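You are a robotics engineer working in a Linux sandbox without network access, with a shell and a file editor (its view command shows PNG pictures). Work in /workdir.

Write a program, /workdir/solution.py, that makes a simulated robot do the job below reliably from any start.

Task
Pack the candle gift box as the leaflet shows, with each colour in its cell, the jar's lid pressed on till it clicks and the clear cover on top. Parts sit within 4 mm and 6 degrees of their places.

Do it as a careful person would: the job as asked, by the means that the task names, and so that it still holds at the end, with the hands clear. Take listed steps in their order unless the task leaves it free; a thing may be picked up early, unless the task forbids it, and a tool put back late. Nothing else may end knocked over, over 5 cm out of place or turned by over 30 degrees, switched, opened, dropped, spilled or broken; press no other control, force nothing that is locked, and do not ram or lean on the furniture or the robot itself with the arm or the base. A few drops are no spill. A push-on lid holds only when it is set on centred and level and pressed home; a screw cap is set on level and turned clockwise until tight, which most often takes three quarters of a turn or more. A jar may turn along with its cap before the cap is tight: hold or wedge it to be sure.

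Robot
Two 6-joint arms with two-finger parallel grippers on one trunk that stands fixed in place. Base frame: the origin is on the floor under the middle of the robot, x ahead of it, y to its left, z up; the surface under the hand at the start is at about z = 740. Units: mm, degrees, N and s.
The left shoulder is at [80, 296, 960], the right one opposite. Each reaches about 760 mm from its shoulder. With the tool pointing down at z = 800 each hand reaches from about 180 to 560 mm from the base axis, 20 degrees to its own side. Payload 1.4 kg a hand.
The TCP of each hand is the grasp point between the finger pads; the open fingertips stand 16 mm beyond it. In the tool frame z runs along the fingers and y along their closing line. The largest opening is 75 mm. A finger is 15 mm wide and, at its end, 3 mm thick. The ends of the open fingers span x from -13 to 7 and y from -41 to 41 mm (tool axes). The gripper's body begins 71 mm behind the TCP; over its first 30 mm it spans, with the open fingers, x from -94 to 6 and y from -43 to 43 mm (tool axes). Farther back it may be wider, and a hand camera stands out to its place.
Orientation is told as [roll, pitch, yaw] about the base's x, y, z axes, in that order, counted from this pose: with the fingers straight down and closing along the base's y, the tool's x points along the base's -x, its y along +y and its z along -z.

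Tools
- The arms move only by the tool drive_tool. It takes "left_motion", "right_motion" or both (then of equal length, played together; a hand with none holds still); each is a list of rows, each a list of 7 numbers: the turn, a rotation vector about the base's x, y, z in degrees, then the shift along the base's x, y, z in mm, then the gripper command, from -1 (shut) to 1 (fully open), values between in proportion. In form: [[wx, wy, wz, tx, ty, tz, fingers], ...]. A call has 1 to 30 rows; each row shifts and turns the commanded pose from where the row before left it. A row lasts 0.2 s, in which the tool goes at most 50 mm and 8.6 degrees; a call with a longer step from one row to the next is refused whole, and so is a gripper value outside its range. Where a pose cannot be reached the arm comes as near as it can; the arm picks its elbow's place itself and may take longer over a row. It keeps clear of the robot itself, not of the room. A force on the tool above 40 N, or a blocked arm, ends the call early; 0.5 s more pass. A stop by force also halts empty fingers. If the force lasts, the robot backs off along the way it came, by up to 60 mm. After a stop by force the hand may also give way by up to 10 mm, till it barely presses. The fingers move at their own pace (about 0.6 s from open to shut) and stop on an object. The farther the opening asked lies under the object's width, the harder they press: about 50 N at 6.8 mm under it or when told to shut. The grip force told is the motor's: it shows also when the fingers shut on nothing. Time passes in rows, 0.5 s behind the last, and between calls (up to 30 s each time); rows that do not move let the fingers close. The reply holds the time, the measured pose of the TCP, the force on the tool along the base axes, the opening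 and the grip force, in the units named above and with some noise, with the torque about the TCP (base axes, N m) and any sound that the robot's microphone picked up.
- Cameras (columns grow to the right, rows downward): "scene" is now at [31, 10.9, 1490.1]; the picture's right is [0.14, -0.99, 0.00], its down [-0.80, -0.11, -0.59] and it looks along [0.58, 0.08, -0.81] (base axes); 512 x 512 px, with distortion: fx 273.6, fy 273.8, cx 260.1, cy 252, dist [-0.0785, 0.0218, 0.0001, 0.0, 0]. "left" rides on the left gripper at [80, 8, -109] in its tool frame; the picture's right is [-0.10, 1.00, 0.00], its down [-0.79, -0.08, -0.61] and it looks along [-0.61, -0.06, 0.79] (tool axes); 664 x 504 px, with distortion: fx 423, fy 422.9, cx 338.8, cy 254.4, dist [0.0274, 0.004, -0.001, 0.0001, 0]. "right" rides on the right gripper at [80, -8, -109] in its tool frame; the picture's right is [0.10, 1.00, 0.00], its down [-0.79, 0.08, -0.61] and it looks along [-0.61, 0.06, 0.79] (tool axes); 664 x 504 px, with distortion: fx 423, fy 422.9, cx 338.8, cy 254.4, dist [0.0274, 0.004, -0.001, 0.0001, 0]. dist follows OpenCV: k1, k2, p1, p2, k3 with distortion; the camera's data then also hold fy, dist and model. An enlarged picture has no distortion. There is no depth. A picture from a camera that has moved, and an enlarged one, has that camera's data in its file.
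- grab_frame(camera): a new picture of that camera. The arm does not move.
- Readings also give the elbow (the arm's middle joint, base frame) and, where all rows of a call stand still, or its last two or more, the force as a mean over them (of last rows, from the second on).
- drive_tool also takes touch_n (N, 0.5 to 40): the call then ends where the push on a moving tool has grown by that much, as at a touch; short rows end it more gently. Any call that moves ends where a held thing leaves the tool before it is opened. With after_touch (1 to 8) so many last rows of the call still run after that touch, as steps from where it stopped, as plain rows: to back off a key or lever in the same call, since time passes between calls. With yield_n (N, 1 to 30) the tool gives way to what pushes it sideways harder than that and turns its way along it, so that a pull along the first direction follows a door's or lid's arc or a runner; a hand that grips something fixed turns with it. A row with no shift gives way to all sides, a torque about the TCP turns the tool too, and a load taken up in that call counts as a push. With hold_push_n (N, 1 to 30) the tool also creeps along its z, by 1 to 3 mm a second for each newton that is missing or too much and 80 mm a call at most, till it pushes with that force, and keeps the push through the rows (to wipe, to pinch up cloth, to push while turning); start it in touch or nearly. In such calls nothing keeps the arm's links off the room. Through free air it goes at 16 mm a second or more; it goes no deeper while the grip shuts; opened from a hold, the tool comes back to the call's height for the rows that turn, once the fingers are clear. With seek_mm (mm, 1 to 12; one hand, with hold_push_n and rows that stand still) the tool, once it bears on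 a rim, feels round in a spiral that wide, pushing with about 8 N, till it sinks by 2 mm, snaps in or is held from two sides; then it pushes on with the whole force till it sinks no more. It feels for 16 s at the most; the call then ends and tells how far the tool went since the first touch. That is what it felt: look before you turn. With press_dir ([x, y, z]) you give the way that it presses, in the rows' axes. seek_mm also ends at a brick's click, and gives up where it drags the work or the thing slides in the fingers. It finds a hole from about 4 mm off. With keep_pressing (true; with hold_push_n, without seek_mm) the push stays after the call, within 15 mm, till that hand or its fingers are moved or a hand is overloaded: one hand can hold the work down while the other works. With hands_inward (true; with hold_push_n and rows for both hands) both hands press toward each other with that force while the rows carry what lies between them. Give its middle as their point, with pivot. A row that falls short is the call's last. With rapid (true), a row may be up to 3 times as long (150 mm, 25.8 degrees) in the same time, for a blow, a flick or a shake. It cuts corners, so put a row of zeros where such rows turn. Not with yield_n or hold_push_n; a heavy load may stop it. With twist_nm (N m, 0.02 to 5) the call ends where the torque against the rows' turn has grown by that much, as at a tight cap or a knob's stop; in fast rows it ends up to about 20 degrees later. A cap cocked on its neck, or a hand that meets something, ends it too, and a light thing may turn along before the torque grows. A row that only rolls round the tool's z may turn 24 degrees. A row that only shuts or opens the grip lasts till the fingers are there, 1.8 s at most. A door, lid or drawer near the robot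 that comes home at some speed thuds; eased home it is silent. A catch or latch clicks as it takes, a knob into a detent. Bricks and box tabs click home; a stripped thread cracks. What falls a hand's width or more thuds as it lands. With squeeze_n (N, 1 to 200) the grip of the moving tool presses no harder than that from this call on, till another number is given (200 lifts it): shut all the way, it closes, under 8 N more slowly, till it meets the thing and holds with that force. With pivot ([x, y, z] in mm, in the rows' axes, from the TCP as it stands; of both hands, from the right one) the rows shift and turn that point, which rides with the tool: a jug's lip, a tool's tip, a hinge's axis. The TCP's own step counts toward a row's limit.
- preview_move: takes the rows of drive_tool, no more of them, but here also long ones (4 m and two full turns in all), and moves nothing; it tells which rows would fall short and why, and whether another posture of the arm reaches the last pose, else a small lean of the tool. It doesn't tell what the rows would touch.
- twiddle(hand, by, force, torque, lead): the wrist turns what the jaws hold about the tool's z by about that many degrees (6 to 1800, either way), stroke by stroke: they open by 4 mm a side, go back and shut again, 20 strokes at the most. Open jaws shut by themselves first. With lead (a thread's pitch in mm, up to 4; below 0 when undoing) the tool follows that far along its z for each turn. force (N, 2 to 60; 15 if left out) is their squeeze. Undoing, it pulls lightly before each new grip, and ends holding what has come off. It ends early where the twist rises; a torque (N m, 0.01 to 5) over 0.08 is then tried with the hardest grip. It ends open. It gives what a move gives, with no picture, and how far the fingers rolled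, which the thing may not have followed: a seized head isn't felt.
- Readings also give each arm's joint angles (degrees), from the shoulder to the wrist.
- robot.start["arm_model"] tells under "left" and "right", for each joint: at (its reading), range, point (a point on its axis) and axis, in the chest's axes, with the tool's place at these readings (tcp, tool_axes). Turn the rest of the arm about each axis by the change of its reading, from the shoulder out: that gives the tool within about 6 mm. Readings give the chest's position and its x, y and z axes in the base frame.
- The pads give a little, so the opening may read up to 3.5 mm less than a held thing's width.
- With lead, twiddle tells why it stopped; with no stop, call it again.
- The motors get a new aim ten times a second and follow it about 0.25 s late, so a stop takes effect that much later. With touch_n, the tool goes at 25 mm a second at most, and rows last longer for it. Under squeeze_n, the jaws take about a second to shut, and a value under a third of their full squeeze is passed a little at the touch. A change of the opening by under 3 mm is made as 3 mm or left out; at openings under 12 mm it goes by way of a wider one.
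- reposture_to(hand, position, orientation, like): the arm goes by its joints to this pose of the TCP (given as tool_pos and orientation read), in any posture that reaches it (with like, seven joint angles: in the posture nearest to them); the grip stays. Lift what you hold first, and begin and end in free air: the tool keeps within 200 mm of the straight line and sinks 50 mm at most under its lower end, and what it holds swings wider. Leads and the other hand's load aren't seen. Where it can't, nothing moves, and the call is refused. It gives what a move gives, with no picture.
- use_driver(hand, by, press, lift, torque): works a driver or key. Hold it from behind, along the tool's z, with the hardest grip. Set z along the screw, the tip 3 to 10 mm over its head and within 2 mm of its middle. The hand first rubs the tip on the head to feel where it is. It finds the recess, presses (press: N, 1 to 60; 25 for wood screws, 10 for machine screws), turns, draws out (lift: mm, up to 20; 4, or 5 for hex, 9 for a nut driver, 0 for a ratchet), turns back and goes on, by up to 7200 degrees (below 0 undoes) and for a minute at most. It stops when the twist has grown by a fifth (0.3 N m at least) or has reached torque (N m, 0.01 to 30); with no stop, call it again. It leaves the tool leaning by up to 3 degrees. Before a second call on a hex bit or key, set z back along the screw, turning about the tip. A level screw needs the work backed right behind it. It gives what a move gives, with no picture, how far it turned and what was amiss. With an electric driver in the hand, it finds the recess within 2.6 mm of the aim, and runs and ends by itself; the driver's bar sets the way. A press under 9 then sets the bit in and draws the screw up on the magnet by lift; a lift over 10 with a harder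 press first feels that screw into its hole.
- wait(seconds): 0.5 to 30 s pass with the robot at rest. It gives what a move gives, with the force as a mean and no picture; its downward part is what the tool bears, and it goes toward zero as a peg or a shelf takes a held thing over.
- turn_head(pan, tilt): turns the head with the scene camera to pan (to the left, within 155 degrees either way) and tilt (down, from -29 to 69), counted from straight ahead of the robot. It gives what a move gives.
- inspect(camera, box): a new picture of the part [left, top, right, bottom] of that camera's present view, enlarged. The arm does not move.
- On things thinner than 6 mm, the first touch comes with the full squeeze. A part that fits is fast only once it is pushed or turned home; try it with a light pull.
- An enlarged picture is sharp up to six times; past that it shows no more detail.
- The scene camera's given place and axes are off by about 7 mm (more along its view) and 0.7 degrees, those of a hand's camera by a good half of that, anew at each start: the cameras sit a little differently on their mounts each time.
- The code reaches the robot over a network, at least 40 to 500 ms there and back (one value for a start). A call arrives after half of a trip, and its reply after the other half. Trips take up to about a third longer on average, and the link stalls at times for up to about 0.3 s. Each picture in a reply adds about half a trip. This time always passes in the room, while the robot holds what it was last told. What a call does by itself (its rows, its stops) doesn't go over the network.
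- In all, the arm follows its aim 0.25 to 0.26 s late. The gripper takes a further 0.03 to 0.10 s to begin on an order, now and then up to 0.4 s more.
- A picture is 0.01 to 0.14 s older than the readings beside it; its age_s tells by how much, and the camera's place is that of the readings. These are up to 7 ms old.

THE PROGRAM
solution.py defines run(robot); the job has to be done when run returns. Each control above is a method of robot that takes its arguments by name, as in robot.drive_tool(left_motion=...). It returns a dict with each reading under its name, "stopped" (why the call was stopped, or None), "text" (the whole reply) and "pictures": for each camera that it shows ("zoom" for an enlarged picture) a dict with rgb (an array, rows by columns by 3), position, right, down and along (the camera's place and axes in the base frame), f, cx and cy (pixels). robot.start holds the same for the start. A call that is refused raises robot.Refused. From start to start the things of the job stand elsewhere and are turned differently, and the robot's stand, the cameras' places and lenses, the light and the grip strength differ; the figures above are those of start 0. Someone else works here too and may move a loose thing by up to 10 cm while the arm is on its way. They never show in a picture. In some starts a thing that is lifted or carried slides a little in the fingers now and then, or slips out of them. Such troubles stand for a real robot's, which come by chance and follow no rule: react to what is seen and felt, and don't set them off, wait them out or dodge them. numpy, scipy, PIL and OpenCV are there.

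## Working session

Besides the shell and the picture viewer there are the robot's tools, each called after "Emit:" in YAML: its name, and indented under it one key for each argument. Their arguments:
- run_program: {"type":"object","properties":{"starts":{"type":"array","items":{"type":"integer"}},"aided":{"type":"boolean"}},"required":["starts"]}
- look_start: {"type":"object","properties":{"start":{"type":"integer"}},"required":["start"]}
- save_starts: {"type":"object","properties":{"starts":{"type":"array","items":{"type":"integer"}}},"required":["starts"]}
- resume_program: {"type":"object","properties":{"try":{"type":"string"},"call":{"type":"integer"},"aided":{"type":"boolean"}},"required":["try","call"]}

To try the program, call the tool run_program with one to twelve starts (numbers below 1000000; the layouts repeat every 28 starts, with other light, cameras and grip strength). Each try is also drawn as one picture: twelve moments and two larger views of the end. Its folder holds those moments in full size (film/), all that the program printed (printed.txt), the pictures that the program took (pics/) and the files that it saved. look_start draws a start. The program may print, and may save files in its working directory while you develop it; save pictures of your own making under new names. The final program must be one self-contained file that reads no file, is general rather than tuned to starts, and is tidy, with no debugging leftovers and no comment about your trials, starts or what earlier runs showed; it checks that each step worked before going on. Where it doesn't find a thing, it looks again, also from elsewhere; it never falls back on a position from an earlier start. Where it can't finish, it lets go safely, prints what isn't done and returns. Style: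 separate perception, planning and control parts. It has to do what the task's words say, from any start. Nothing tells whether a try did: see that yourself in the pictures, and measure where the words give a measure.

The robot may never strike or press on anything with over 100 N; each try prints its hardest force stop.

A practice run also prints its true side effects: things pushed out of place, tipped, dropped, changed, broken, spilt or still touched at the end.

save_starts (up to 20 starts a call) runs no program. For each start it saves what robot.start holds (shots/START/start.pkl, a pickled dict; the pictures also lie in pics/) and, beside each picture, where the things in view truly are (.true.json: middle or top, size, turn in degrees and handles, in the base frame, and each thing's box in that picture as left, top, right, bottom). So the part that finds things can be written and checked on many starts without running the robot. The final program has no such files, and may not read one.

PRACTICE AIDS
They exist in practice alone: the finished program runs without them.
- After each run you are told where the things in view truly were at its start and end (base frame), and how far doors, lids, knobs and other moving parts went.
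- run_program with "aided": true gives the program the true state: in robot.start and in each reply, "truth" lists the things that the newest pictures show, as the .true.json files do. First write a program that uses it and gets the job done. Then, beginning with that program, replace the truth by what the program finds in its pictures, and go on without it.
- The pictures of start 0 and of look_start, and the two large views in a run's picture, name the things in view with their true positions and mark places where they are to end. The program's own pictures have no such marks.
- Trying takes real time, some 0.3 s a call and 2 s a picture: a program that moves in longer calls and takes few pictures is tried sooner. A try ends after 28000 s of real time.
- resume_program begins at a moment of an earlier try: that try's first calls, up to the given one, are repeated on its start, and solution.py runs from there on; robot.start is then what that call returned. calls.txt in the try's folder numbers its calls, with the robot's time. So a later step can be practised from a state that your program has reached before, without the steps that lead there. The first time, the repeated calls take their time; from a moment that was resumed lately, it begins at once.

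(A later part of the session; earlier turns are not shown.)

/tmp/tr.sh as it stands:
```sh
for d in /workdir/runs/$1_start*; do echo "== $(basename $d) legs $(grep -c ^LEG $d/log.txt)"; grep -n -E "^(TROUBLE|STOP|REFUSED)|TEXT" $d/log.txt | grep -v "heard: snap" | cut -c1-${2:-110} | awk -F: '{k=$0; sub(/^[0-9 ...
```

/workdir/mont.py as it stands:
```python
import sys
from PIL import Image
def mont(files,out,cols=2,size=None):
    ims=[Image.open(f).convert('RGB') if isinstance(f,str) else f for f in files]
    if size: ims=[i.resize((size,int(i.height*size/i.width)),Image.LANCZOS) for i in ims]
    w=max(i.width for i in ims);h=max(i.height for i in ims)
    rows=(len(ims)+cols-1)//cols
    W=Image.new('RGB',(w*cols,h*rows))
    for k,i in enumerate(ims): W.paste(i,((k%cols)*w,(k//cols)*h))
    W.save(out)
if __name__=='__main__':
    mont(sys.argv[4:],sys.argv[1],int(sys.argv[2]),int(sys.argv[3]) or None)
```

Emit:
run_program:
  starts: [28,29,30,32,34,35,36,37,40,43,44,47]
  aided: true

```text
start 28: the program ran to its end; ended at 913 s after 548 calls; force stops 0; side effects: none; picture: runs/023_start28/film.png
truly, at the start (base frame, mm): short card divider middle [483.0, 245.0, 766.0], turned 0.0 degrees; short card divider middle [483.0, 212.0, 766.0], turned 0.0 degrees; long card divider middle [483.0, 179.0, 766.0], turned 0.0 degrees; long card divider middle [483.0, 146.0, 766.0], turned 0.0 degrees; pink tulip gift candle middle [534.0, -355.0, 776.0], turned 131.0 degrees; pink tulip gift candle middle [327.0, -172.0, 776.0], turned 146.0 degrees; green tulip gift candle middle [342.0, 179.0, 776.0], turned -109.0 degrees; green tulip gift candle middle [369.0, -352.0, 776.0], turned 131.0 degrees; orange tulip gift candle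 middle [508.0, -228.0, 776.0], turned -141.0 degrees; orange tulip gift candle middle [342.0, -32.0, 776.0], turned 176.0 degrees; blue tulip gift candle middle [311.0, -279.0, 776.0], turned 117.0 degrees; blue tulip gift candle middle [518.0, -135.0, 776.0], turned -90.0 degrees; white jar candle middle [403.0, -194.0, 773.0], turned -4.0 degrees; clear box cover middle [412.0, 436.0, 794.0], turned 82.0 degrees; wooden jar lid middle [438.0, -360.0, 757.0], turned 90.0 degrees; gift box board middle [448.0, 40.0, 751.0], turned -90.0 degrees
truly, at the end (base frame, mm): short card divider middle [514.0, 17.0, 771.0], turned -90.0 degrees; short card divider middle [452.0, 17.0, 771.0], turned -90.0 degrees; long card divider middle [483.0, -12.0, 771.0], turned 0.0 degrees; long card divider middle [482.0, 46.0, 771.0], turned 0.0 degrees; pink tulip gift candle middle [548.0, -41.0, 781.0], turned -149.0 degrees; pink tulip gift candle middle [422.0, 75.0, 781.0], turned 149.0 degrees; green tulip gift candle middle [544.0, 15.0, 781.0], turned -150.0 degrees; green tulip gift candle middle [422.0, 16.0, 781.0], turned -150.0 degrees; orange tulip gift candle middle [423.0, -40.0, 781.0], turned -90.0 degrees; orange tulip gift candle middle [546.0, 74.0, 781.0], turned 150.0 degrees; blue tulip gift candle middle [486.0, -43.0, 781.0], turned -150.0 degrees; blue tulip gift candle middle [484.0, 76.0, 781.0], turned -90.0 degrees; white jar candle middle [484.0, 17.0, 778.0], turned 26.0 degrees; clear box cover middle [484.0, 16.0, 799.0], turned -90.0 degrees; wooden jar lid middle [484.0, 17.0, 804.0], turned 141.0 degrees
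The gift box is packed.

start 29: the program ran to its end; ended at 1005 s after 519 calls; force stops 0; side effects: none; picture: runs/023_start29/film.png
truly, at the start (base frame, mm): short card divider middle [433.0, 195.0, 766.0], turned 0.0 degrees; short card divider middle [433.0, 162.0, 766.0], turned 0.0 degrees; long card divider middle [433.0, 129.0, 766.0], turned 0.0 degrees; long card divider middle [433.0, 96.0, 766.0], turned 0.0 degrees; pink tulip gift candle middle [251.0, 1.0, 776.0], turned -148.0 degrees; pink tulip gift candle middle [506.0, -496.0, 760.0], turned 28.0 degrees; green tulip gift candle middle [292.0, -128.0, 776.0], turned 105.0 degrees; green tulip gift candle middle [509.0, -432.0, 776.0], turned 4.0 degrees; orange tulip gift candle middle [464.0, -249.0, 776.0], turned -155.0 degrees; orange tulip gift candle middle [288.0, -231.0, 776.0], turned 127.0 degrees; blue tulip gift candle middle [377.0, -273.0, 776.0], turned 9.0 degrees; blue tulip gift candle middle [468.0, -185.0, 776.0], turned -90.0 degrees; white jar candle middle [383.0, -189.0, 773.0], turned 10.0 degrees; clear box cover middle [509.0, 395.0, 792.0], turned -165.0 degrees; wooden jar lid middle [304.0, -455.0, 755.0], turned 17.0 degrees; gift box board middle [398.0, -10.0, 751.0], turned -90.0 degrees
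truly, at the end (base frame, mm): short card divider middle [464.0, -36.0, 771.0], turned -90.0 degrees; short card divider middle [402.0, -35.0, 771.0], turned -90.0 degrees; long card divider middle [433.0, -65.0, 771.0], turned 0.0 degrees; long card divider middle [433.0, -6.0, 771.0], turned 0.0 degrees; pink tulip gift candle middle [494.0, -91.0, 781.0], turned 151.0 degrees; pink tulip gift candle middle [372.0, 24.0, 781.0], turned 150.0 degrees; green tulip gift candle middle [370.0, -36.0, 781.0], turned 90.0 degrees; green tulip gift candle middle [496.0, -35.0, 781.0], turned 90.0 degrees; orange tulip gift candle middle [372.0, -93.0, 781.0], turned -91.0 degrees; orange tulip gift candle middle [496.0, 21.0, 781.0], turned 149.0 degrees; blue tulip gift candle middle [434.0, 24.0, 781.0], turned 31.0 degrees; blue tulip gift candle middle [433.0, -92.0, 781.0], turned -91.0 degrees; white jar candle middle [434.0, -35.0, 778.0], turned 32.0 degrees; clear box cover middle [434.0, -35.0, 799.0], turned 90.0 degrees; wooden jar lid middle [434.0, -35.0, 804.0], turned 139.0 degrees
The gift box is packed.

start 30: the program ran to its end; ended at 1038 s after 497 calls; force stops 0; side effects: none; picture: runs/023_start30/film.png
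truly, at the start (base frame, mm): short card divider middle [483.0, 245.0, 766.0], turned 0.0 degrees; short card divider middle [483.0, 212.0, 766.0], turned 0.0 degrees; long card divider middle [483.0, 179.0, 766.0], turned 0.0 degrees; long card divider middle [483.0, 146.0, 766.0], turned 0.0 degrees; pink tulip gift candle middle [431.0, -330.0, 776.0], turned -10.0 degrees; pink tulip gift candle middle [457.0, -141.0, 776.0], turned -91.0 degrees; green tulip gift candle middle [352.0, -342.0, 776.0], turned 102.0 degrees; green tulip gift candle middle [427.0, -247.0, 776.0], turned -156.0 degrees; orange tulip gift candle middle [390.0, -466.0, 759.0], turned -170.0 degrees; orange tulip gift candle middle [319.0, -253.0, 776.0], turned 56.0 degrees; blue tulip gift candle middle [330.0, 25.0, 776.0], turned -115.0 degrees; blue tulip gift candle middle [518.0, -135.0, 776.0], turned -90.0 degrees; white jar candle middle [281.0, -70.0, 769.0], turned -126.0 degrees; clear box cover middle [408.0, 401.0, 794.0], turned 67.0 degrees; wooden jar lid middle [478.0, -411.0, 754.0], turned 153.0 degrees; shallow pink gift box middle [483.0, 15.0, 768.0], turned -90.0 degrees
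truly, at the end (base frame, mm): short card divider middle [449.0, 15.0, 771.0], turned -90.0 degrees; short card divider middle [511.0, 15.0, 771.0], turned -90.0 degrees; long card divider middle [480.0, -14.0, 771.0], turned 0.0 degrees; long card divider middle [480.0, 45.0, 771.0], turned 0.0 degrees; pink tulip gift candle middle [543.0, -44.0, 781.0], turned 29.0 degrees; pink tulip gift candle middle [419.0, 74.0, 781.0], turned -90.0 degrees; green tulip gift candle middle [419.0, 14.0, 781.0], turned 150.0 degrees; green tulip gift candle middle [542.0, 14.0, 781.0], turned -90.0 degrees; orange tulip gift candle middle [419.0, -41.0, 781.0], turned 30.0 degrees; orange tulip gift candle middle [543.0, 73.0, 781.0], turned 89.0 degrees; blue tulip gift candle middle [479.0, 75.0, 781.0], turned -90.0 degrees; blue tulip gift candle middle [480.0, -43.0, 781.0], turned -90.0 degrees; white jar candle middle [479.0, 16.0, 778.0], turned -179.0 degrees; clear box cover middle [481.0, 14.0, 799.0], turned -90.0 degrees; wooden jar lid middle [479.0, 16.0, 804.0], turned -88.0 degrees
The gift box is packed.

start 32: the program ran to its end; ended at 835 s after 486 calls; force stops 0; side effects: none; picture: runs/023_start32/film.png
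truly, at the start (base frame, mm): short card divider middle [433.0, 195.0, 766.0], turned 0.0 degrees; short card divider middle [433.0, 162.0, 766.0], turned 0.0 degrees; long card divider middle [433.0, 129.0, 766.0], turned 0.0 degrees; long card divider middle [433.0, 96.0, 766.0], turned 0.0 degrees; pink tulip gift candle middle [305.0, -333.0, 776.0], turned 77.0 degrees; green tulip gift candle middle [288.0, -35.0, 776.0], turned -71.0 degrees; green tulip gift candle middle [253.0, -112.0, 776.0], turned 29.0 degrees; orange tulip gift candle middle [432.0, -422.0, 776.0], turned -136.0 degrees; orange tulip gift candle middle [352.0, -417.0, 776.0], turned 109.0 degrees; blue tulip gift candle middle [225.0, -331.0, 767.0], turned -102.0 degrees; blue tulip gift candle middle [434.0, -175.0, 776.0], turned 114.0 degrees; white jar candle middle [223.0, -230.0, 768.0], turned 127.0 degrees; clear box cover middle [361.0, 372.0, 794.0], turned 90.0 degrees; wooden jar lid middle [379.0, -264.0, 757.0], turned -82.0 degrees; shallow pink gift box middle [433.0, -35.0, 768.0], turned -90.0 degrees; gift box board middle [398.0, -10.0, 751.0], turned -90.0 degrees
truly, at the end (base frame, mm): short card divider middle [463.0, -35.0, 771.0], turned -90.0 degrees; short card divider middle [401.0, -35.0, 771.0], turned -90.0 degrees; long card divider middle [431.0, -64.0, 771.0], turned 1.0 degrees; long card divider middle [432.0, -6.0, 771.0], turned 0.0 degrees; pink tulip gift candle middle [493.0, -93.0, 781.0], turned -146.0 degrees; pink tulip gift candle middle [370.0, 23.0, 781.0], turned 30.0 degrees; green tulip gift candle middle [495.0, -34.0, 781.0], turned -90.0 degrees; green tulip gift candle middle [370.0, -36.0, 781.0], turned -27.0 degrees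; orange tulip gift candle middle [495.0, 24.0, 781.0], turned -90.0 degrees; orange tulip gift candle middle [369.0, -91.0, 781.0], turned 150.0 degrees; blue tulip gift candle middle [432.0, -93.0, 781.0], turned -90.0 degrees; blue tulip gift candle middle [433.0, 24.0, 781.0], turned 152.0 degrees; white jar candle middle [433.0, -32.0, 778.0], turned -101.0 degrees; clear box cover middle [433.0, -34.0, 799.0], turned -90.0 degrees; wooden jar lid middle [433.0, -32.0, 804.0], turned -51.0 degrees
The gift box is packed.

start 34: the program ran to its end; ended at 1014 s after 525 calls; force stops 0; side effects: none; picture: runs/023_start34/film.png
truly, at the start (base frame, mm): short card divider middle [533.0, 345.0, 766.0], turned 0.0 degrees; short card divider middle [533.0, 312.0, 766.0], turned 0.0 degrees; long card divider middle [533.0, 279.0, 766.0], turned 0.0 degrees; long card divider middle [533.0, 246.0, 766.0], turned 0.0 degrees; pink tulip gift candle middle [359.0, 59.0, 776.0], turned -162.0 degrees; pink tulip gift candle middle [326.0, -24.0, 767.0], turned 101.0 degrees; green tulip gift candle middle [449.0, -37.0, 776.0], turned 87.0 degrees; green tulip gift candle middle [504.0, -199.0, 776.0], turned -2.0 degrees; orange tulip gift candle middle [568.0, -187.0, 776.0], turned -90.0 degrees; orange tulip gift candle middle [355.0, -111.0, 776.0], turned -61.0 degrees; blue tulip gift candle middle [362.0, -231.0, 776.0], turned 106.0 degrees; blue tulip gift candle middle [460.0, -298.0, 776.0], turned -93.0 degrees; white jar candle middle [488.0, -111.0, 773.0], turned -90.0 degrees; clear box cover middle [543.0, 498.0, 794.0], turned -123.0 degrees; wooden jar lid middle [568.0, -266.0, 757.0], turned 107.0 degrees
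truly, at the end (base frame, mm): short card divider middle [498.0, 117.0, 771.0], turned -90.0 degrees; short card divider middle [560.0, 116.0, 771.0], turned -90.0 degrees; long card divider middle [529.0, 88.0, 771.0], turned 0.0 degrees; long card divider middle [530.0, 145.0, 771.0], turned -1.0 degrees; pink tulip gift candle middle [590.0, 57.0, 781.0], turned -151.0 degrees; pink tulip gift candle middle [468.0, 174.0, 781.0], turned 90.0 degrees; green tulip gift candle middle [593.0, 114.0, 781.0], turned 89.0 degrees; green tulip gift candle middle [467.0, 116.0, 781.0], turned 30.0 degrees; orange tulip gift candle middle [467.0, 60.0, 781.0], turned -30.0 degrees; orange tulip gift candle middle [592.0, 174.0, 781.0], turned -30.0 degrees; blue tulip gift candle middle [530.0, 176.0, 781.0], turned 89.0 degrees; blue tulip gift candle middle [529.0, 56.0, 781.0], turned -30.0 degrees; white jar candle middle [530.0, 116.0, 778.0], turned -100.0 degrees; clear box cover middle [529.0, 115.0, 799.0], turned 90.0 degrees; wooden jar lid middle [530.0, 116.0, 804.0], turned 97.0 degrees
The gift box is packed.

start 35: the program ran to its end; ended at 926 s after 463 calls; force stops 0; side effects: none; picture: runs/023_start35/film.png
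truly, at the start (base frame, mm): short card divider middle [533.0, 195.0, 766.0], turned 0.0 degrees; short card divider middle [533.0, 162.0, 766.0], turned 0.0 degrees; long card divider middle [533.0, 129.0, 766.0], turned 0.0 degrees; long card divider middle [533.0, 96.0, 766.0], turned 0.0 degrees; pink tulip gift candle middle [402.0, -408.0, 776.0], turned -2.0 degrees; pink tulip gift candle middle [509.0, -266.0, 776.0], turned -6.0 degrees; green tulip gift candle middle [407.0, -249.0, 776.0], turned 135.0 degrees; green tulip gift candle middle [547.0, -448.0, 776.0], turned 177.0 degrees; orange tulip gift candle middle [332.0, -262.0, 767.0], turned 160.0 degrees; blue tulip gift candle middle [440.0, -330.0, 776.0], turned 62.0 degrees; blue tulip gift candle middle [384.0, -46.0, 776.0], turned -52.0 degrees; white jar candle middle [369.0, -165.0, 773.0], turned -21.0 degrees; clear box cover middle [573.0, 318.0, 794.0], turned -179.0 degrees; shallow pink gift box middle [533.0, -35.0, 768.0], turned -90.0 degrees; gift box board middle [498.0, -10.0, 751.0], turned -90.0 degrees
truly, at the end (base frame, mm): short card divider middle [500.0, -36.0, 771.0], turned -90.0 degrees; short card divider middle [562.0, -37.0, 771.0], turned -90.0 degrees; long card divider middle [531.0, -66.0, 771.0], turned 0.0 degrees; long card divider middle [531.0, -7.0, 771.0], turned 0.0 degrees; pink tulip gift candle middle [471.0, 21.0, 781.0], turned 90.0 degrees; pink tulip gift candle middle [593.0, -93.0, 781.0], turned 29.0 degrees; green tulip gift candle middle [468.0, -39.0, 781.0], turned -150.0 degrees; green tulip gift candle middle [592.0, -38.0, 781.0], turned -151.0 degrees; orange tulip gift candle middle [593.0, 20.0, 781.0], turned 90.0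 degrees; orange tulip gift candle middle [469.0, -93.0, 781.0], turned -151.0 degrees; blue tulip gift candle middle [530.0, -95.0, 781.0], turned 90.0 degrees; blue tulip gift candle middle [531.0, 22.0, 781.0], turned -30.0 degrees; white jar candle middle [532.0, -36.0, 778.0], turned 9.0 degrees; clear box cover middle [530.0, -38.0, 799.0], turned 90.0 degrees; wooden jar lid middle [532.0, -36.0, 804.0], turned 4.0 degrees
The gift box is packed.

start 36: the program ran to its end; ended at 950 s after 514 calls; force stops 0; side effects: none; picture: runs/023_start36/film.png
truly, at the start (base frame, mm): short card divider middle [533.0, 295.0, 766.0], turned 0.0 degrees; short card divider middle [533.0, 262.0, 766.0], turned 0.0 degrees; long card divider middle [533.0, 229.0, 766.0], turned 0.0 degrees; long card divider middle [533.0, 196.0, 766.0], turned 0.0 degrees; pink tulip gift candle middle [565.0, -105.0, 776.0], turned -2.0 degrees; pink tulip gift candle middle [576.0, -336.0, 776.0], turned -61.0 degrees; green tulip gift candle middle [325.0, 16.0, 767.0], turned -171.0 degrees; green tulip gift candle middle [402.0, -345.0, 776.0], turned -62.0 degrees; orange tulip gift candle middle [580.0, -266.0, 776.0], turned 167.0 degrees; orange tulip gift candle middle [418.0, -240.0, 776.0], turned -149.0 degrees; blue tulip gift candle middle [494.0, -237.0, 776.0], turned 97.0 degrees; blue tulip gift candle middle [352.0, 88.0, 776.0], turned 150.0 degrees; white jar candle middle [488.0, -161.0, 773.0], turned -90.0 degrees; clear box cover middle [482.0, 501.0, 794.0], turned -115.0 degrees; wooden jar lid middle [493.0, -80.0, 757.0], turned 44.0 degrees
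truly, at the end (base frame, mm): short card divider middle [562.0, 64.0, 771.0], turned -90.0 degrees; short card divider middle [500.0, 64.0, 771.0], turned -90.0 degrees; long card divider middle [530.0, 34.0, 771.0], turned 0.0 degrees; long card divider middle [530.0, 93.0, 771.0], turned 0.0 degrees; pink tulip gift candle middle [593.0, 5.0, 781.0], turned 28.0 degrees; pink tulip gift candle middle [472.0, 123.0, 781.0], turned -30.0 degrees; green tulip gift candle middle [593.0, 64.0, 781.0], turned -150.0 degrees; green tulip gift candle middle [469.0, 63.0, 781.0], turned -30.0 degrees; orange tulip gift candle middle [470.0, 7.0, 781.0], turned -150.0 degrees; orange tulip gift candle middle [593.0, 124.0, 781.0], turned -153.0 degrees; blue tulip gift candle middle [532.0, 4.0, 781.0], turned 152.0 degrees; blue tulip gift candle middle [531.0, 123.0, 781.0], turned 149.0 degrees; white jar candle middle [530.0, 64.0, 778.0], turned -51.0 degrees; clear box cover middle [531.0, 63.0, 799.0], turned 90.0 degrees; wooden jar lid middle [530.0, 64.0, 804.0], turned 53.0 degrees
The gift box is packed.

start 37: the program ran to its end; ended at 848 s after 495 calls; force stops 0; side effects: none; picture: runs/023_start37/film.png
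truly, at the start (base frame, mm): short card divider middle [483.0, 295.0, 766.0], turned 0.0 degrees; short card divider middle [483.0, 262.0, 766.0], turned 0.0 degrees; long card divider middle [483.0, 229.0, 766.0], turned 0.0 degrees; long card divider middle [483.0, 196.0, 766.0], turned 0.0 degrees; pink tulip gift candle middle [505.0, -151.0, 776.0], turned -101.0 degrees; pink tulip gift candle middle [304.0, 16.0, 776.0], turned -26.0 degrees; green tulip gift candle middle [438.0, -85.0, 776.0], turned -90.0 degrees; green tulip gift candle middle [420.0, -276.0, 776.0], turned 96.0 degrees; orange tulip gift candle middle [509.0, -403.0, 759.0], turned -20.0 degrees; orange tulip gift candle middle [319.0, -187.0, 776.0], turned -61.0 degrees; blue tulip gift candle middle [332.0, -346.0, 776.0], turned 123.0 degrees; blue tulip gift candle middle [518.0, -85.0, 776.0], turned -90.0 degrees; white jar candle middle [492.0, -221.0, 773.0], turned -102.0 degrees; clear box cover middle [507.0, 513.0, 792.0], turned -92.0 degrees; wooden jar lid middle [287.0, -62.0, 753.0], turned -94.0 degrees
truly, at the end (base frame, mm): short card divider middle [511.0, 66.0, 771.0], turned -90.0 degrees; short card divider middle [449.0, 66.0, 771.0], turned -90.0 degrees; long card divider middle [480.0, 37.0, 771.0], turned 0.0 degrees; long card divider middle [481.0, 95.0, 771.0], turned 0.0 degrees; pink tulip gift candle middle [544.0, 8.0, 781.0], turned -90.0 degrees; pink tulip gift candle middle [420.0, 122.0, 781.0], turned -30.0 degrees; green tulip gift candle middle [542.0, 68.0, 781.0], turned -90.0 degrees; green tulip gift candle middle [419.0, 66.0, 781.0], turned 150.0 degrees; orange tulip gift candle middle [420.0, 8.0, 781.0], turned 30.0 degrees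; orange tulip gift candle middle [542.0, 123.0, 781.0], turned -31.0 degrees; blue tulip gift candle middle [481.0, 7.0, 781.0], turned -149.0 degrees; blue tulip gift candle middle [482.0, 124.0, 781.0], turned -90.0 degrees; white jar candle middle [481.0, 66.0, 778.0], turned -61.0 degrees; clear box cover middle [482.0, 65.0, 799.0], turned 90.0 degrees; wooden jar lid middle [481.0, 66.0, 804.0], turned -129.0 degrees
The gift box is packed.

start 40: the program ran to its end; ended at 150 s after 93 calls; force stops 0; side effects: giftset divider on the floor; picture: runs/023_start40/film.png
truly, at the start (base frame, mm): short card divider middle [533.0, 195.0, 766.0], turned 0.0 degrees; short card divider middle [533.0, 162.0, 766.0], turned 0.0 degrees; long card divider middle [533.0, 129.0, 766.0], turned 0.0 degrees; long card divider middle [533.0, 96.0, 766.0], turned 0.0 degrees; pink tulip gift candle middle [368.0, -185.0, 776.0], turned 4.0 degrees; pink tulip gift candle middle [499.0, -182.0, 776.0], turned 16.0 degrees; green tulip gift candle middle [394.0, -422.0, 776.0], turned 73.0 degrees; green tulip gift candle middle [454.0, -333.0, 776.0], turned 92.0 degrees; orange tulip gift candle middle [378.0, -339.0, 776.0], turned 93.0 degrees; orange tulip gift candle middle [354.0, -264.0, 776.0], turned 41.0 degrees; blue tulip gift candle middle [704.0, -367.0, 759.0], turned -91.0 degrees; blue tulip gift candle middle [379.0, -100.0, 776.0], turned -79.0 degrees; white jar candle middle [508.0, -261.0, 773.0], turned 41.0 degrees; clear box cover middle [440.0, 353.0, 794.0], turned -29.0 degrees; wooden jar lid middle [553.0, -401.0, 757.0], turned -92.0 degrees; shallow pink gift box middle [533.0, -35.0, 768.0], turned -90.0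 degrees
truly, at the end (base frame, mm): short card divider middle [533.0, 195.0, 766.0], turned 0.0 degrees; short card divider middle [-101.0, 168.0, 1.0], turned 92.0 degrees; long card divider middle [533.0, 129.0, 766.0], turned 0.0 degrees; long card divider middle [533.0, 96.0, 766.0], turned 0.0 degrees; pink tulip gift candle middle [368.0, -185.0, 776.0], turned 4.0 degrees; pink tulip gift candle middle [499.0, -182.0, 776.0], turned 16.0 degrees; green tulip gift candle middle [394.0, -422.0, 776.0], turned 73.0 degrees; green tulip gift candle middle [454.0, -333.0, 776.0], turned 92.0 degrees; orange tulip gift candle middle [378.0, -339.0, 776.0], turned 93.0 degrees; orange tulip gift candle middle [354.0, -264.0, 776.0], turned 41.0 degrees; blue tulip gift candle middle [704.0, -367.0, 759.0], turned -91.0 degrees; blue tulip gift candle middle [379.0, -100.0, 776.0], turned -79.0 degrees; white jar candle middle [508.0, -261.0, 773.0], turned 41.0 degrees; clear box cover middle [440.0, 353.0, 794.0], turned -29.0 degrees; wooden jar lid middle [553.0, -401.0, 757.0], turned -92.0 degrees
Stopped: there is no place for the short divider.
Not in place: short divider, short divider, long divider, long divider, jar, lid, orange tulip, green tulip, pink tulip, blue tulip, blue tulip, pink tulip, green tulip, orange tulip, cover

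start 43: the program ran to its end; ended at 985 s after 498 calls; force stops 0; side effects: none; picture: runs/023_start43/film.png
truly, at the start (base frame, mm): short card divider middle [433.0, 145.0, 766.0], turned 0.0 degrees; short card divider middle [433.0, 112.0, 766.0], turned 0.0 degrees; long card divider middle [433.0, 79.0, 766.0], turned 0.0 degrees; long card divider middle [433.0, 46.0, 766.0], turned 0.0 degrees; pink tulip gift candle middle [283.0, -197.0, 776.0], turned 42.0 degrees; pink tulip gift candle middle [466.0, -417.0, 776.0], turned -178.0 degrees; green tulip gift candle middle [365.0, -298.0, 776.0], turned 34.0 degrees; green tulip gift candle middle [228.0, -275.0, 767.0], turned -62.0 degrees; orange tulip gift candle middle [610.0, -434.0, 760.0], turned -86.0 degrees; orange tulip gift candle middle [276.0, -478.0, 776.0], turned -8.0 degrees; blue tulip gift candle middle [384.0, -386.0, 776.0], turned 118.0 degrees; blue tulip gift candle middle [468.0, -235.0, 776.0], turned -90.0 degrees; white jar candle middle [461.0, -492.0, 773.0], turned 123.0 degrees; clear box cover middle [472.0, 309.0, 794.0], turned -117.0 degrees; wooden jar lid middle [388.0, -492.0, 757.0], turned 178.0 degrees
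truly, at the end (base frame, mm): short card divider middle [463.0, -84.0, 771.0], turned -90.0 degrees; short card divider middle [401.0, -84.0, 771.0], turned -90.0 degrees; long card divider middle [432.0, -55.0, 771.0], turned 0.0 degrees; long card divider middle [431.0, -114.0, 771.0], turned 0.0 degrees; pink tulip gift candle middle [493.0, -143.0, 781.0], turned 150.0 degrees; pink tulip gift candle middle [371.0, -26.0, 781.0], turned -90.0 degrees; green tulip gift candle middle [370.0, -85.0, 781.0], turned -150.0 degrees; green tulip gift candle middle [495.0, -86.0, 781.0], turned -90.0 degrees; orange tulip gift candle middle [369.0, -143.0, 781.0], turned -151.0 degrees; orange tulip gift candle middle [496.0, -27.0, 781.0], turned 89.0 degrees; blue tulip gift candle middle [431.0, -145.0, 781.0], turned 149.0 degrees; blue tulip gift candle middle [434.0, -26.0, 781.0], turned -30.0 degrees; white jar candle middle [432.0, -84.0, 778.0], turned -166.0 degrees; clear box cover middle [432.0, -86.0, 799.0], turned 90.0 degrees; wooden jar lid middle [432.0, -84.0, 804.0], turned -120.0 degrees
The gift box is packed.

start 44: the program ran to its end; ended at 960 s after 568 calls; force stops 0; side effects: none; picture: runs/023_start44/film.png
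truly, at the start (base frame, mm): short card divider middle [433.0, 145.0, 766.0], turned 0.0 degrees; short card divider middle [433.0, 112.0, 766.0], turned 0.0 degrees; long card divider middle [433.0, 79.0, 766.0], turned 0.0 degrees; long card divider middle [433.0, 46.0, 766.0], turned 0.0 degrees; pink tulip gift candle middle [412.0, -231.0, 776.0], turned -71.0 degrees; pink tulip gift candle middle [499.0, -456.0, 776.0], turned -83.0 degrees; green tulip gift candle middle [326.0, -489.0, 776.0], turned 90.0 degrees; green tulip gift candle middle [335.0, -234.0, 776.0], turned 154.0 degrees; orange tulip gift candle middle [468.0, -387.0, 776.0], turned -90.0 degrees; orange tulip gift candle middle [400.0, -455.0, 776.0], turned -107.0 degrees; blue tulip gift candle middle [265.0, -367.0, 776.0], turned 175.0 degrees; blue tulip gift candle middle [281.0, -62.0, 776.0], turned 135.0 degrees; white jar candle middle [226.0, -291.0, 768.0], turned 74.0 degrees; clear box cover middle [485.0, 319.0, 793.0], turned -146.0 degrees; wooden jar lid middle [264.0, -159.0, 757.0], turned -87.0 degrees; gift box board middle [398.0, -60.0, 751.0], turned -90.0 degrees
truly, at the end (base frame, mm): short card divider middle [463.0, -86.0, 771.0], turned -90.0 degrees; short card divider middle [401.0, -86.0, 771.0], turned -90.0 degrees; long card divider middle [432.0, -57.0, 771.0], turned 0.0 degrees; long card divider middle [432.0, -115.0, 771.0], turned 0.0 degrees; pink tulip gift candle middle [495.0, -142.0, 781.0], turned -30.0 degrees; pink tulip gift candle middle [372.0, -26.0, 781.0], turned -30.0 degrees; green tulip gift candle middle [369.0, -86.0, 781.0], turned 152.0 degrees; green tulip gift candle middle [493.0, -85.0, 781.0], turned -150.0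 degrees; orange tulip gift candle middle [370.0, -142.0, 781.0], turned -28.0 degrees; orange tulip gift candle middle [496.0, -26.0, 781.0], turned -29.0 degrees; blue tulip gift candle middle [432.0, -144.0, 781.0], turned 150.0 degrees; blue tulip gift candle middle [432.0, -26.0, 781.0], turned 149.0 degrees; white jar candle middle [432.0, -85.0, 778.0], turned -165.0 degrees; clear box cover middle [433.0, -86.0, 799.0], turned 90.0 degrees; wooden jar lid middle [432.0, -85.0, 804.0], turned -158.0 degrees
The gift box is packed.

start 47: the program ran to its end; ended at 1306 s after 605 calls; force stops 0; side effects: none; picture: runs/023_start47/film.png
truly, at the start (base frame, mm): short card divider middle [583.0, 295.0, 766.0], turned 0.0 degrees; short card divider middle [583.0, 262.0, 766.0], turned 0.0 degrees; long card divider middle [583.0, 229.0, 766.0], turned 0.0 degrees; long card divider middle [583.0, 196.0, 766.0], turned 0.0 degrees; pink tulip gift candle middle [407.0, -59.0, 776.0], turned -55.0 degrees; pink tulip gift candle middle [487.0, -93.0, 776.0], turned 2.0 degrees; green tulip gift candle middle [516.0, -236.0, 776.0], turned -4.0 degrees; green tulip gift candle middle [460.0, -334.0, 776.0], turned 15.0 degrees; orange tulip gift candle middle [531.0, -299.0, 776.0], turned 162.0 degrees; orange tulip gift candle middle [436.0, 105.0, 776.0], turned 142.0 degrees; blue tulip gift candle middle [541.0, -158.0, 776.0], turned 66.0 degrees; blue tulip gift candle middle [412.0, -135.0, 776.0], turned 37.0 degrees; white jar candle middle [373.0, -243.0, 768.0], turned 134.0 degrees; clear box cover middle [680.0, 451.0, 792.0], turned 5.0 degrees; wooden jar lid middle [642.0, -327.0, 757.0], turned 16.0 degrees
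truly, at the end (base frame, mm): short card divider middle [512.0, 67.0, 771.0], turned -90.0 degrees; short card divider middle [575.0, 66.0, 771.0], turned -90.0 degrees; long card divider middle [543.0, 38.0, 771.0], turned -2.0 degrees; long card divider middle [544.0, 96.0, 771.0], turned 0.0 degrees; pink tulip gift candle middle [482.0, 123.0, 781.0], turned -31.0 degrees; pink tulip gift candle middle [603.0, 10.0, 781.0], turned 30.0 degrees; green tulip gift candle middle [481.0, 67.0, 781.0], turned 32.0 degrees; green tulip gift candle middle [606.0, 68.0, 781.0], turned 30.0 degrees; orange tulip gift candle middle [483.0, 10.0, 781.0], turned -151.0 degrees; orange tulip gift candle middle [606.0, 124.0, 781.0], turned 150.0 degrees; blue tulip gift candle middle [544.0, 9.0, 781.0], turned 90.0 degrees; blue tulip gift candle middle [543.0, 126.0, 781.0], turned 29.0 degrees; white jar candle middle [545.0, 68.0, 778.0], turned 146.0 degrees; clear box cover middle [545.0, 66.0, 799.0], turned -90.0 degrees; wooden jar lid middle [545.0, 68.0, 804.0], turned 26.0 degrees
The gift box is packed.
```

```bash
cd /workdir; grep -n -v "step " runs/023_start40/log.txt | sed -n '/LEG/,$p' | cut -c1-190 | head -48; bash /tmp/tr.sh 023 130 8
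```

```text
62:LEG 38 short divider left cost 47 [530.16 153.82 766.66] -> [561.14 -43.58 754.  ] [ 0.76 -0.   -0.66]
63:   travel left lack -6.3 40
64:   learn v024 True blur 9.1 score 459 share 0.57 surprise 3.3 [-0.24 -0.02 -0.37  1.   -0.73 -0.12]
65:   sight v024 short divider score 94 share 0.87 surprise 0.5 [ 0.01  0.26  0.17 -0.24  0.14 -0.81]
66:      settle 0 [ 0.31  0.26  0.21 -0.94  0.77  0.1 ]
67:   learn v025 True blur 5.2 score 290 share 0.34 surprise 0.4 [-0.02 -0.08  0.01  0.02 -0.03  0.47]
68:   sight v025 short divider score 103 share 0.49 surprise 1.4 [-0.03  0.04  0.29  0.9   0.37  0.68]
69:      settle 0 [ 0.25  0.35  0.4   0.85  0.75 -0.26]
70:   gripped 1.9 [ 0.17  0.37  0.29  0.54 -0.13 -0.54]
71:   rise [ 0.01 -0.05  0.11  0.03  0.54 50.64]
72:   travel left lack -1.0 65
73:   box v027 score 307 share 0.70 [-0.01 -0.01 -0.11]
74:   learn v026 True blur 6.4 score 158 share 0.57 surprise 0.3 [ 0.07  0.13  0.02 -0.31  0.38  0.05]
75:   load v026 v027 score 223 share 0.87 surprise 7.9 [ 0.12 15.33  0.25  1.14  0.06  2.96]
76:   travel left lack -1.0 20
77:TROUBLE the short divider has shifted in the fingers
78:   rise [ 0.05  0.32 -0.14 -0.3  -1.05 22.08]
79:   travel left lack -12.0 42
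80:   box v028 score 458 share 0.77 [0.01 0.   0.11]
81:SURVEY 14 box [530.14 -43.54] -0.07
82:TROUBLE there is no place for the short divider
83:   box v031 score 457 share 0.76 [ 0. -0.  0.]
84:SURVEY 14 box [530.14 -43.54] -0.07
85:TROUBLE there is no place for the short divider
86:   box v034 score 457 share 0.77 [-0.    0.   -0.01]
87:SURVEY 14 box [530.14 -43.55] -0.08
88:TROUBLE there is no place for the short divider
89:   box v037 score 457 share 0.77 [-0. -0.  0.]
90:SURVEY 14 box [530.14 -43.54] -0.08
91:TROUBLE there is no place for the short divider
92:   box v040 score 456 share 0.76 [ 0.  0. -0.]
93:SURVEY 14 box [530.14 -43.55] -0.08
94:TROUBLE there is no place for the short divider
95:   box v043 score 457 share 0.77 [0. 0. 0.]
96:SURVEY 14 box [530.14 -43.55] -0.08
97:TROUBLE there is no place for the short divider
98:   box v046 score 457 share 0.77 [-0.01  0.    0.  ]
99:SURVEY 14 box [530.14 -43.55] -0.08
100:TROUBLE there is no place for the short divider
101:   box v049 score 456 share 0.76 [ 0.01 -0.    0.  ]
102:SURVEY 14 box [530.14 -43.55] -0.07
103:TROUBLE there is no place for the short divider
104:   box v052 score 456 share 0.76 [ 0. -0.  0.]
105:SURVEY 14 box [530.14 -43.54] -0.07
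106:TROUBLE there is no place for the short divider
107:TROUBLE there is no place for the short divider
108:   travel left lack -12.0 1
109:      TEXT heard: thud, thud, thud, thud
== 023_start28 legs 16
337:TROUBLE the lid does not go into its place
== 023_start29 legs 20
234:TROUBLE the jar is not where it was
== 023_start30 legs 18
283:TROUBLE the lid is not where it was
== 023_start32 legs 15
== 023_start34 legs 15
== 023_start35 legs 15
== 023_start36 legs 15
== 023_start37 legs 19
== 023_start40 legs 1
48:TROUBLE the right hand cannot make out where it is
77:TROUBLE the short divider has shifted in the fingers
82:TROUBLE there is no place for the short divider
     x10
109:      TEXT heard: thud, thud, thud, thud
== 023_start43 legs 19
334:TROUBLE the green tulip is not where it was
344:STOP None ["right hand out of reach, approached as far as the arm can: row 3 (row 3: the arm would meet the robot's body; shor
346:STOP None ["right hand out of reach, approached as far as the arm can: row 2 (row 2: the arm would meet the robot's body; shor
     x2
350:STOP None ["right hand out of reach, approached as far as the arm can: row 3 (row 3: the arm would meet the robot's body; shor
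352:STOP None ["right hand out of reach, approached as far as the arm can: row 1 (row 1: the arm would meet the robot's body; shor
== 023_start44 legs 17
== 023_start47 legs 19
416:TROUBLE something is in the way of the green tulip
658:STOP stopped in row 8 (right hand): the held thing left the tool; the commanded pose is now the measured one [] [-0.03 40.23 7
659:TROUBLE the right hand was stopped: stopped in row 8 (right hand): the held thing left the tool; the commanded pose is now the
660:TROUBLE the orange tulip slipped out
715:STOP stopped in row 8 (left hand): the held thing left the tool; the commanded pose is now the measured one [] [ 14.3   51.61 
716:TROUBLE the left hand was stopped: stopped in row 8 (left hand): the held thing left the tool; the commanded pose is now the m
717:TROUBLE the cover slipped out
```

View /workdir/runs/023_start40/film.png

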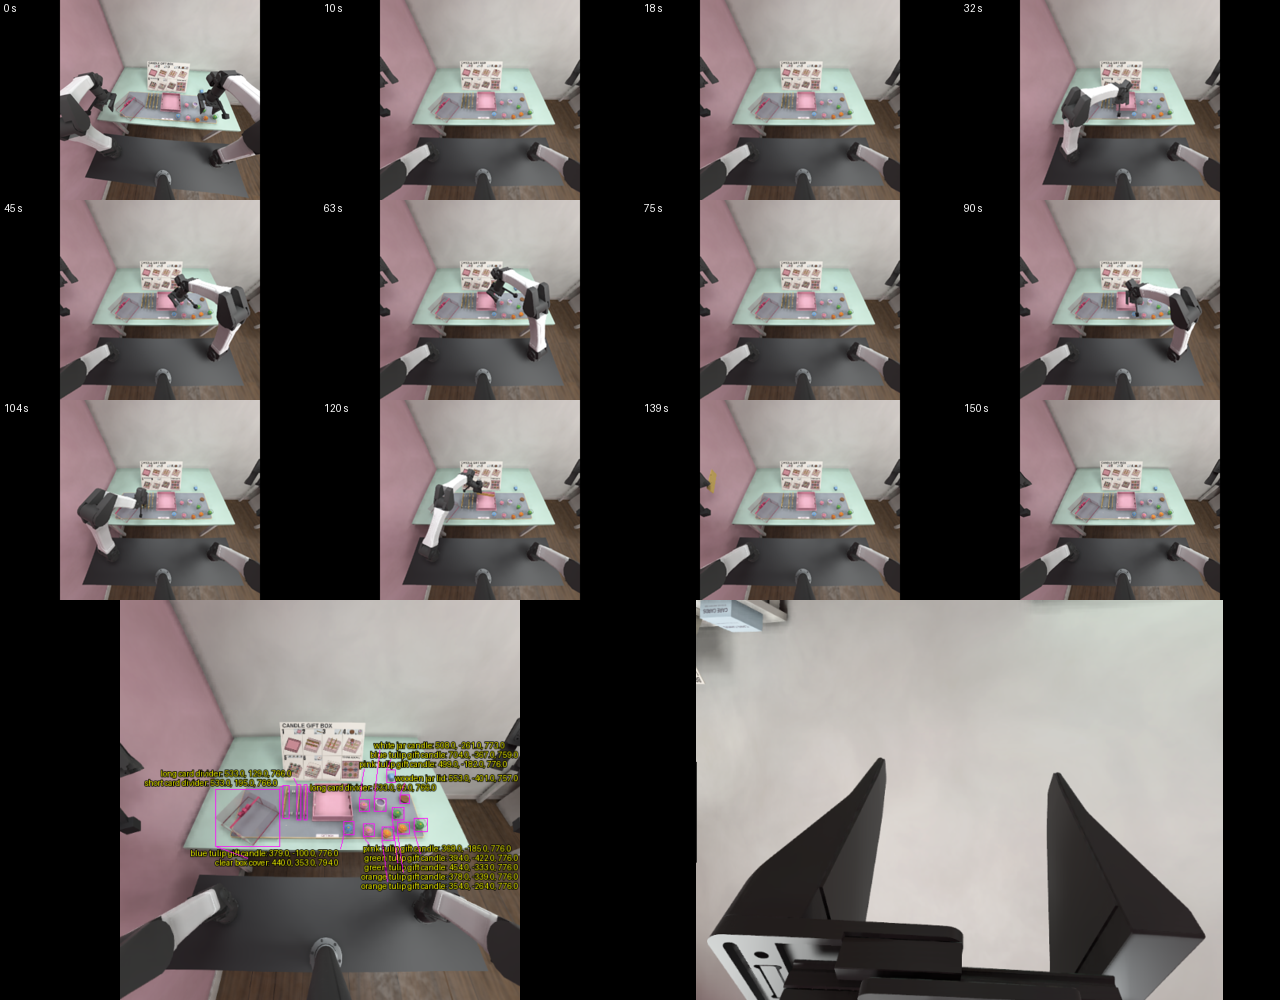

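```bash
cd /workdir; grep -n -E "mounted|learn|TROUBLE" runs/023_start40/log.txt | head -30 | cut -c1-170; grep -n "RACK" src/models.py; cat src/track.py | sed -n 1,127p; python3 mont.py /tmp/m.png 3 600 runs/023_start40/v024*.png runs/023_start40/v026*.png runs/023_start40/v012*.png
```

```text
21:   learn v009 True blur 54.1 score 434 share 0.62 surprise 1.0 [ -0.13  -1.09   1.1   -8.21 -13.33   0.43]
22:   mounted True [ -0.03   0.02  -0.1   -0.91   0.87   0.8  -10.05 -11.24   1.11  -0.09   0.25  -0.12  -3.37   1.23   5.58]
24:   learn v010 True blur 7.4 score 332 share 0.67 surprise 0.9 [ 0.07 -0.36 -0.02 -0.09  0.27  0.75]
25:   mounted True [ -0.38   0.04  -0.05  -1.13   0.84   0.47 -12.23 -13.19   1.68  -0.07   0.34  -0.09  -3.53   1.35   5.52]
27:   learn v011 True blur 6.3 score 643 share 0.59 surprise 0.9 [-0.05  0.04  0.06 -0.32 -0.1  -1.17]
28:   mounted True [ -0.25   0.24  -0.06  -1.36   0.88   0.64 -12.43 -11.97   2.54  -0.05   0.36  -0.07  -3.57   1.4    5.49]
31:   learn v012 False blur 49.8 score 538 share 0.51 surprise 2.4 [ -0.57   0.8    3.03   3.   -15.53   4.94]
32:   mounted True [ 0.    0.    0.    0.    0.    0.    0.    0.    0.    0.12  0.08  0.04  3.9  -1.84 -2.45]
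34:   learn v013 False blur 48.0 score 580 share 0.44 surprise 2.0 [  0.96  -0.36   2.84   5.14 -11.46  -1.89]
35:   mounted True [ 0.    0.    0.    0.    0.    0.    0.    0.    0.    0.12  0.08  0.04  3.9  -1.84 -2.45]
37:   learn v014 False blur 51.6 score 493 share 0.55 surprise 2.2 [ -1.06   1.56   3.26  -0.79 -18.19   1.59]
38:   mounted True [ 0.    0.    0.    0.    0.    0.    0.    0.    0.    0.12  0.08  0.04  3.9  -1.84 -2.45]
40:   learn v015 False blur 52.4 score 531 share 0.50 surprise 2.4 [ -1.13   0.51   3.04  -0.25 -15.81   3.9 ]
41:   mounted True [ 0.    0.    0.    0.    0.    0.    0.    0.    0.    0.12  0.08  0.04  3.9  -1.84 -2.45]
43:   learn v016 False blur 47.5 score 546 share 0.54 surprise 2.1 [  0.41   1.     3.05   5.26 -15.1    1.23]
44:   mounted True [ 0.    0.    0.    0.    0.    0.    0.    0.    0.    0.12  0.08  0.04  3.9  -1.84 -2.45]
46:   learn v017 True blur 50.3 score 588 share 0.63 surprise 2.1 [ -0.52   1.47   3.27   2.37 -17.48   2.81]
47:   mounted True [  0.51  -0.02   0.07   1.26  -1.    -2.54   5.88 -12.91   0.4    0.1    0.08  -0.     3.88  -1.97  -2.45]
48:TROUBLE the right hand cannot make out where it is
53:   learn v021 True blur 7.1 score 546 share 0.50 surprise 4.2 [-0.13 -0.12 -0.03 -1.9   0.5   2.11]
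54:   mounted True [-0.22  0.56  0.53  0.17 -1.06 -3.22  0.75 -8.66  7.31  0.08  0.12 -0.03  3.81 -2.03 -2.49]
56:   learn v022 True blur 6.2 score 598 share 0.44 surprise 4.3 [ 0.49 -0.19  0.03  0.54 -0.79 -1.49]
57:   mounted True [-0.63  1.13 -0.    0.22 -1.39 -3.78 -1.84 -7.56  8.23  0.18 -0.05  0.12  4.14 -1.57 -2.37]
59:   learn v023 True blur 5.7 score 511 share 0.58 surprise 1.1 [-0.12  0.07 -0.03  0.19  0.03 -1.1 ]
60:   mounted True [-0.74  0.95 -0.18  0.63 -1.39 -3.85 -1.73 -6.61  6.    0.17 -0.07  0.1   4.18 -1.65 -2.35]
64:   learn v024 True blur 9.1 score 459 share 0.57 surprise 3.3 [-0.24 -0.02 -0.37  1.   -0.73 -0.12]
67:   learn v025 True blur 5.2 score 290 share 0.34 surprise 0.4 [-0.02 -0.08  0.01  0.02 -0.03  0.47]
74:   learn v026 True blur 6.4 score 158 share 0.57 surprise 0.3 [ 0.07  0.13  0.02 -0.31  0.38  0.05]
77:TROUBLE the short divider has shifted in the fingers
82:TROUBLE there is no place for the short divider
11:RACK = {"long": [(35.0, 106.0, 0.0), (35.0, 139.0, 0.0)], "short": [(35.0, 172.0, 0.0), (35.0, 205.0, 0.0)]}
from models import *

# ---------------------------------------------------------------- perception: where a hand truly is


def camera_mount(hand):
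    s = SIDE[hand]
    axes = np.array([[-0.0975 * s, -0.787, -0.6092], [0.9952, -0.077 * s, -0.0597 * s], [0.0, -0.6121, 0.7908]])
    u, _, vt = np.linalg.svd(axes)
    return pose(u @ vt, (80.0, 7.8 * s, -109.2))


class HandTracker:
    """Kalman filter for what separates a hand's true pose from its readings.

    State: joint offsets, a shift of the whole arm, the camera's error on its mount, and the
    joints' momentary slack, which is forgotten as the arm moves on.
    """

    OFFSETS, SHIFT, MOUNT, SLACK = slice(0, 6), slice(6, 9), slice(9, 15), slice(15, 21)
    SLACK_SPREAD = np.array([0.1, 0.15, 0.15, 0.2, 0.15, 0.15])

    def __init__(self, hand):
        self.hand = hand
        self.nominal = camera_mount(hand)
        self.x = np.zeros(21)
        spread = np.r_[1.1, 1.3, 1.0, 4.0, 3.0, 2.5, 13.0, 13.0, 8.0, 0.4, 0.4, 0.4, 3.5, 2.5, 4.5, self.SLACK_SPREAD]
        # The offsets turn the hand much but shift it little in the middle of its work.
        usual = inverse(hand, pose(tool_rot(0), (400.0, 220.0 * SIDE[hand], 850.0)))[0]
        link = np.eye(21)
        link[self.SHIFT, self.OFFSETS] = -(forward(hand, usual + np.eye(6))[:, :3, 3] - forward(hand, usual)[:3, 3]).T
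        self.cov = link @ np.diag(spread ** 2) @ link.T

    def tool(self, q, x=None):
        x = self.x if x is None else x
        t = forward(self.hand, np.asarray(q) + x[self.OFFSETS] + x[self.SLACK])
        t[..., :3, 3] += x[self.SHIFT]
        return t

    def chain(self, q):
        t, points = arm_chain(self.hand, np.asarray(q) + self.x[self.OFFSETS] + self.x[self.SLACK])
        t[..., :3, 3] += self.x[self.SHIFT]
        return t, points + self.x[self.SHIFT]

    def mount(self, x=None):
        return nudged(self.nominal, (self.x if x is None else x)[self.MOUNT])

    def camera(self, q, x=None):
        return self.tool(q, x) @ self.mount(x)

    def solve(self, tools):
        """The readings at which the hand truly has these poses, and the room left to the limits."""
        tools = np.array(tools, float)
        tools[..., :3, 3] -= self.x[self.SHIFT]
        q, stretch = inverse(self.hand, tools)
        q = q - self.x[self.OFFSETS] - self.x[self.SLACK]
        return q, np.minimum(stretch, joint_room(q))

    def moved(self, degrees):
        keep = math.exp(-degrees / 25.0)
        self.x[self.SLACK] *= keep
        self.cov[self.SLACK] *= keep
        self.cov[:, self.SLACK] *= keep
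        self.cov[self.SLACK, self.SLACK] += np.diag(self.SLACK_SPREAD ** 2 * (1 - keep ** 2))

    def linearised(self, locate):
        """The pose locate(state), its slope over the state, and its covariance."""
        now = locate(self.x)
        slope = np.stack([gap(locate(self.x + 0.01 * e), now) / 0.01 for e in np.eye(len(self.x))], 1)
        return now, slope, slope @ self.cov @ slope.T + np.diag([1e-4] * 3 + [1e-3] * 3)

    def absorb(self, slope, spread, fit):
        inverse_spread = np.linalg.inv(spread)
        gain = self.cov @ slope.T @ inverse_spread
        self.x = self.x + gain @ fit.x
        self.cov = self.cov - gain @ (spread - np.linalg.inv(inverse_spread + fit.info)) @ gain.T
        self.cov = (self.cov + self.cov.T) / 2

    def learn_mount(self, view, opening):
        """Finds the camera's place on the hand from the outline of the open fingers."""
        now, slope, spread = self.linearised(self.mount)
        sight = Sight(view, lambda eye: finger_edges(opening), lambda x: inv(nudged(now, x)), 1.5)
        starts = [np.r_[0, 0, 0, now[:3, :3] @ np.cross(np.radians(w), [0, 0, -150])]
                  for w in best_shifts(sight, np.zeros(6), 30, 3)]
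        fits = [fit_edges([sight], x, spread, (16, 10, 6, 3, 2, 2)) for x in starts]
        fit = max(fits, key=lambda f: f.score, default=None)
        if fit is None or fit.share < 0.6:
            return False
        self.absorb(slope, spread, fit)
        return True

    def block_hand(self, view, opening):
        to_camera = inv(self.mount())
        rail = np.array([[x, y, z] for x in (-20, 8) for y in (-75, 75) for z in (-58, -90)], float)
        block_out(view, [apply(to_camera, s) for s in finger_solids(opening) + [rail]])

    def block_arm(self, view, q, opening):
        """Marks what the arm hides in a picture of the head camera."""
        tool, joints = self.chain(q)
        ball = np.vstack([axis_rot(2, np.arange(0, 360, 45))[:, :, 0] * r + UP * z for r, z in ((0.7, -0.7), (1, 0), (0.7, 0.7))])
        body = np.array([[x, y, z] for x in (-94, 6) for y in (-48, 48) for z in (-56, -125)], float)
        rail = np.array([[x, y, z] for x in (-90, 6) for y in (-opening / 2 - 30, opening / 2 + 30) for z in (-56, -80)], float)
        lens = apply(self.mount(), (0, 0, -10))
        pieces = finger_solids(opening) + [body, rail, lens + 20 * ball, np.vstack([lens + 8 * ball, (-20, 0, -140) + 8 * ball])]
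        wrist = np.vstack([apply(tool, (-44, 0, -110)), joints[::-1]])
        links = [np.vstack([a + 52 * ball, b + 52 * ball]) for a, b in zip(wrist, wrist[1:4])]
        block_out(view, [apply(inv(view.camera), s) for s in [apply(tool, piece) for piece in pieces] + links], 3)

    def learn_pose(self, view, q, things):
        """Corrects the state from known things (model, pose) in a picture taken at the readings q."""
        now, slope, spread = self.linearised(lambda x: self.camera(q, x))
        sights = [Sight(view, model, lambda x, t=t: inv(nudged(now, x)) @ t, 1.6) for model, t in things]
        lever = np.hstack([np.cross(np.eye(3), 200 * now[:3, 2]).T * math.pi / 180, np.eye(3)])
        blur = math.sqrt(np.trace(lever @ spread @ lever.T)) * view.focal[0] / 200
        fit = fit_edges(sights, np.zeros(6), spread, (6, 4, 2.5, 2, 2))
        if blur > 4 or fit.share < 0.5:
            turns = (-6, -3, 0, 3, 6) if blur > 15 else (0,)
            starts = best_shifts(sights[0], np.zeros(6), int(np.clip(2.5 * blur, 20, 130)), 8 if blur > 15 else 3, turns)
            reaches = (20, 12, 8, 5, 3, 2, 2) if blur > 15 else (12, 8, 5, 3, 2, 2)
            fits = [fit_edges(sights, np.r_[-now[:3, :3] @ w, 0, 0, 0], spread, reaches) for w in starts]
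            fit = max(fits + [fit], key=lambda f: f.score - f.surprise)
        good = fit.score > 35 and fit.share > (0.55 if blur > 15 else 0.35 if fit.score < 150 else 0.27) and fit.surprise < 60
        log("   learn", view.name, good, "blur %.1f score %.0f share %.2f surprise %.1f" % (blur, fit.score, fit.share, fit.surprise), fit.x)
        if good:
            self.absorb(slope, spread, fit)
        view.camera = self.camera(q)
        return good
```

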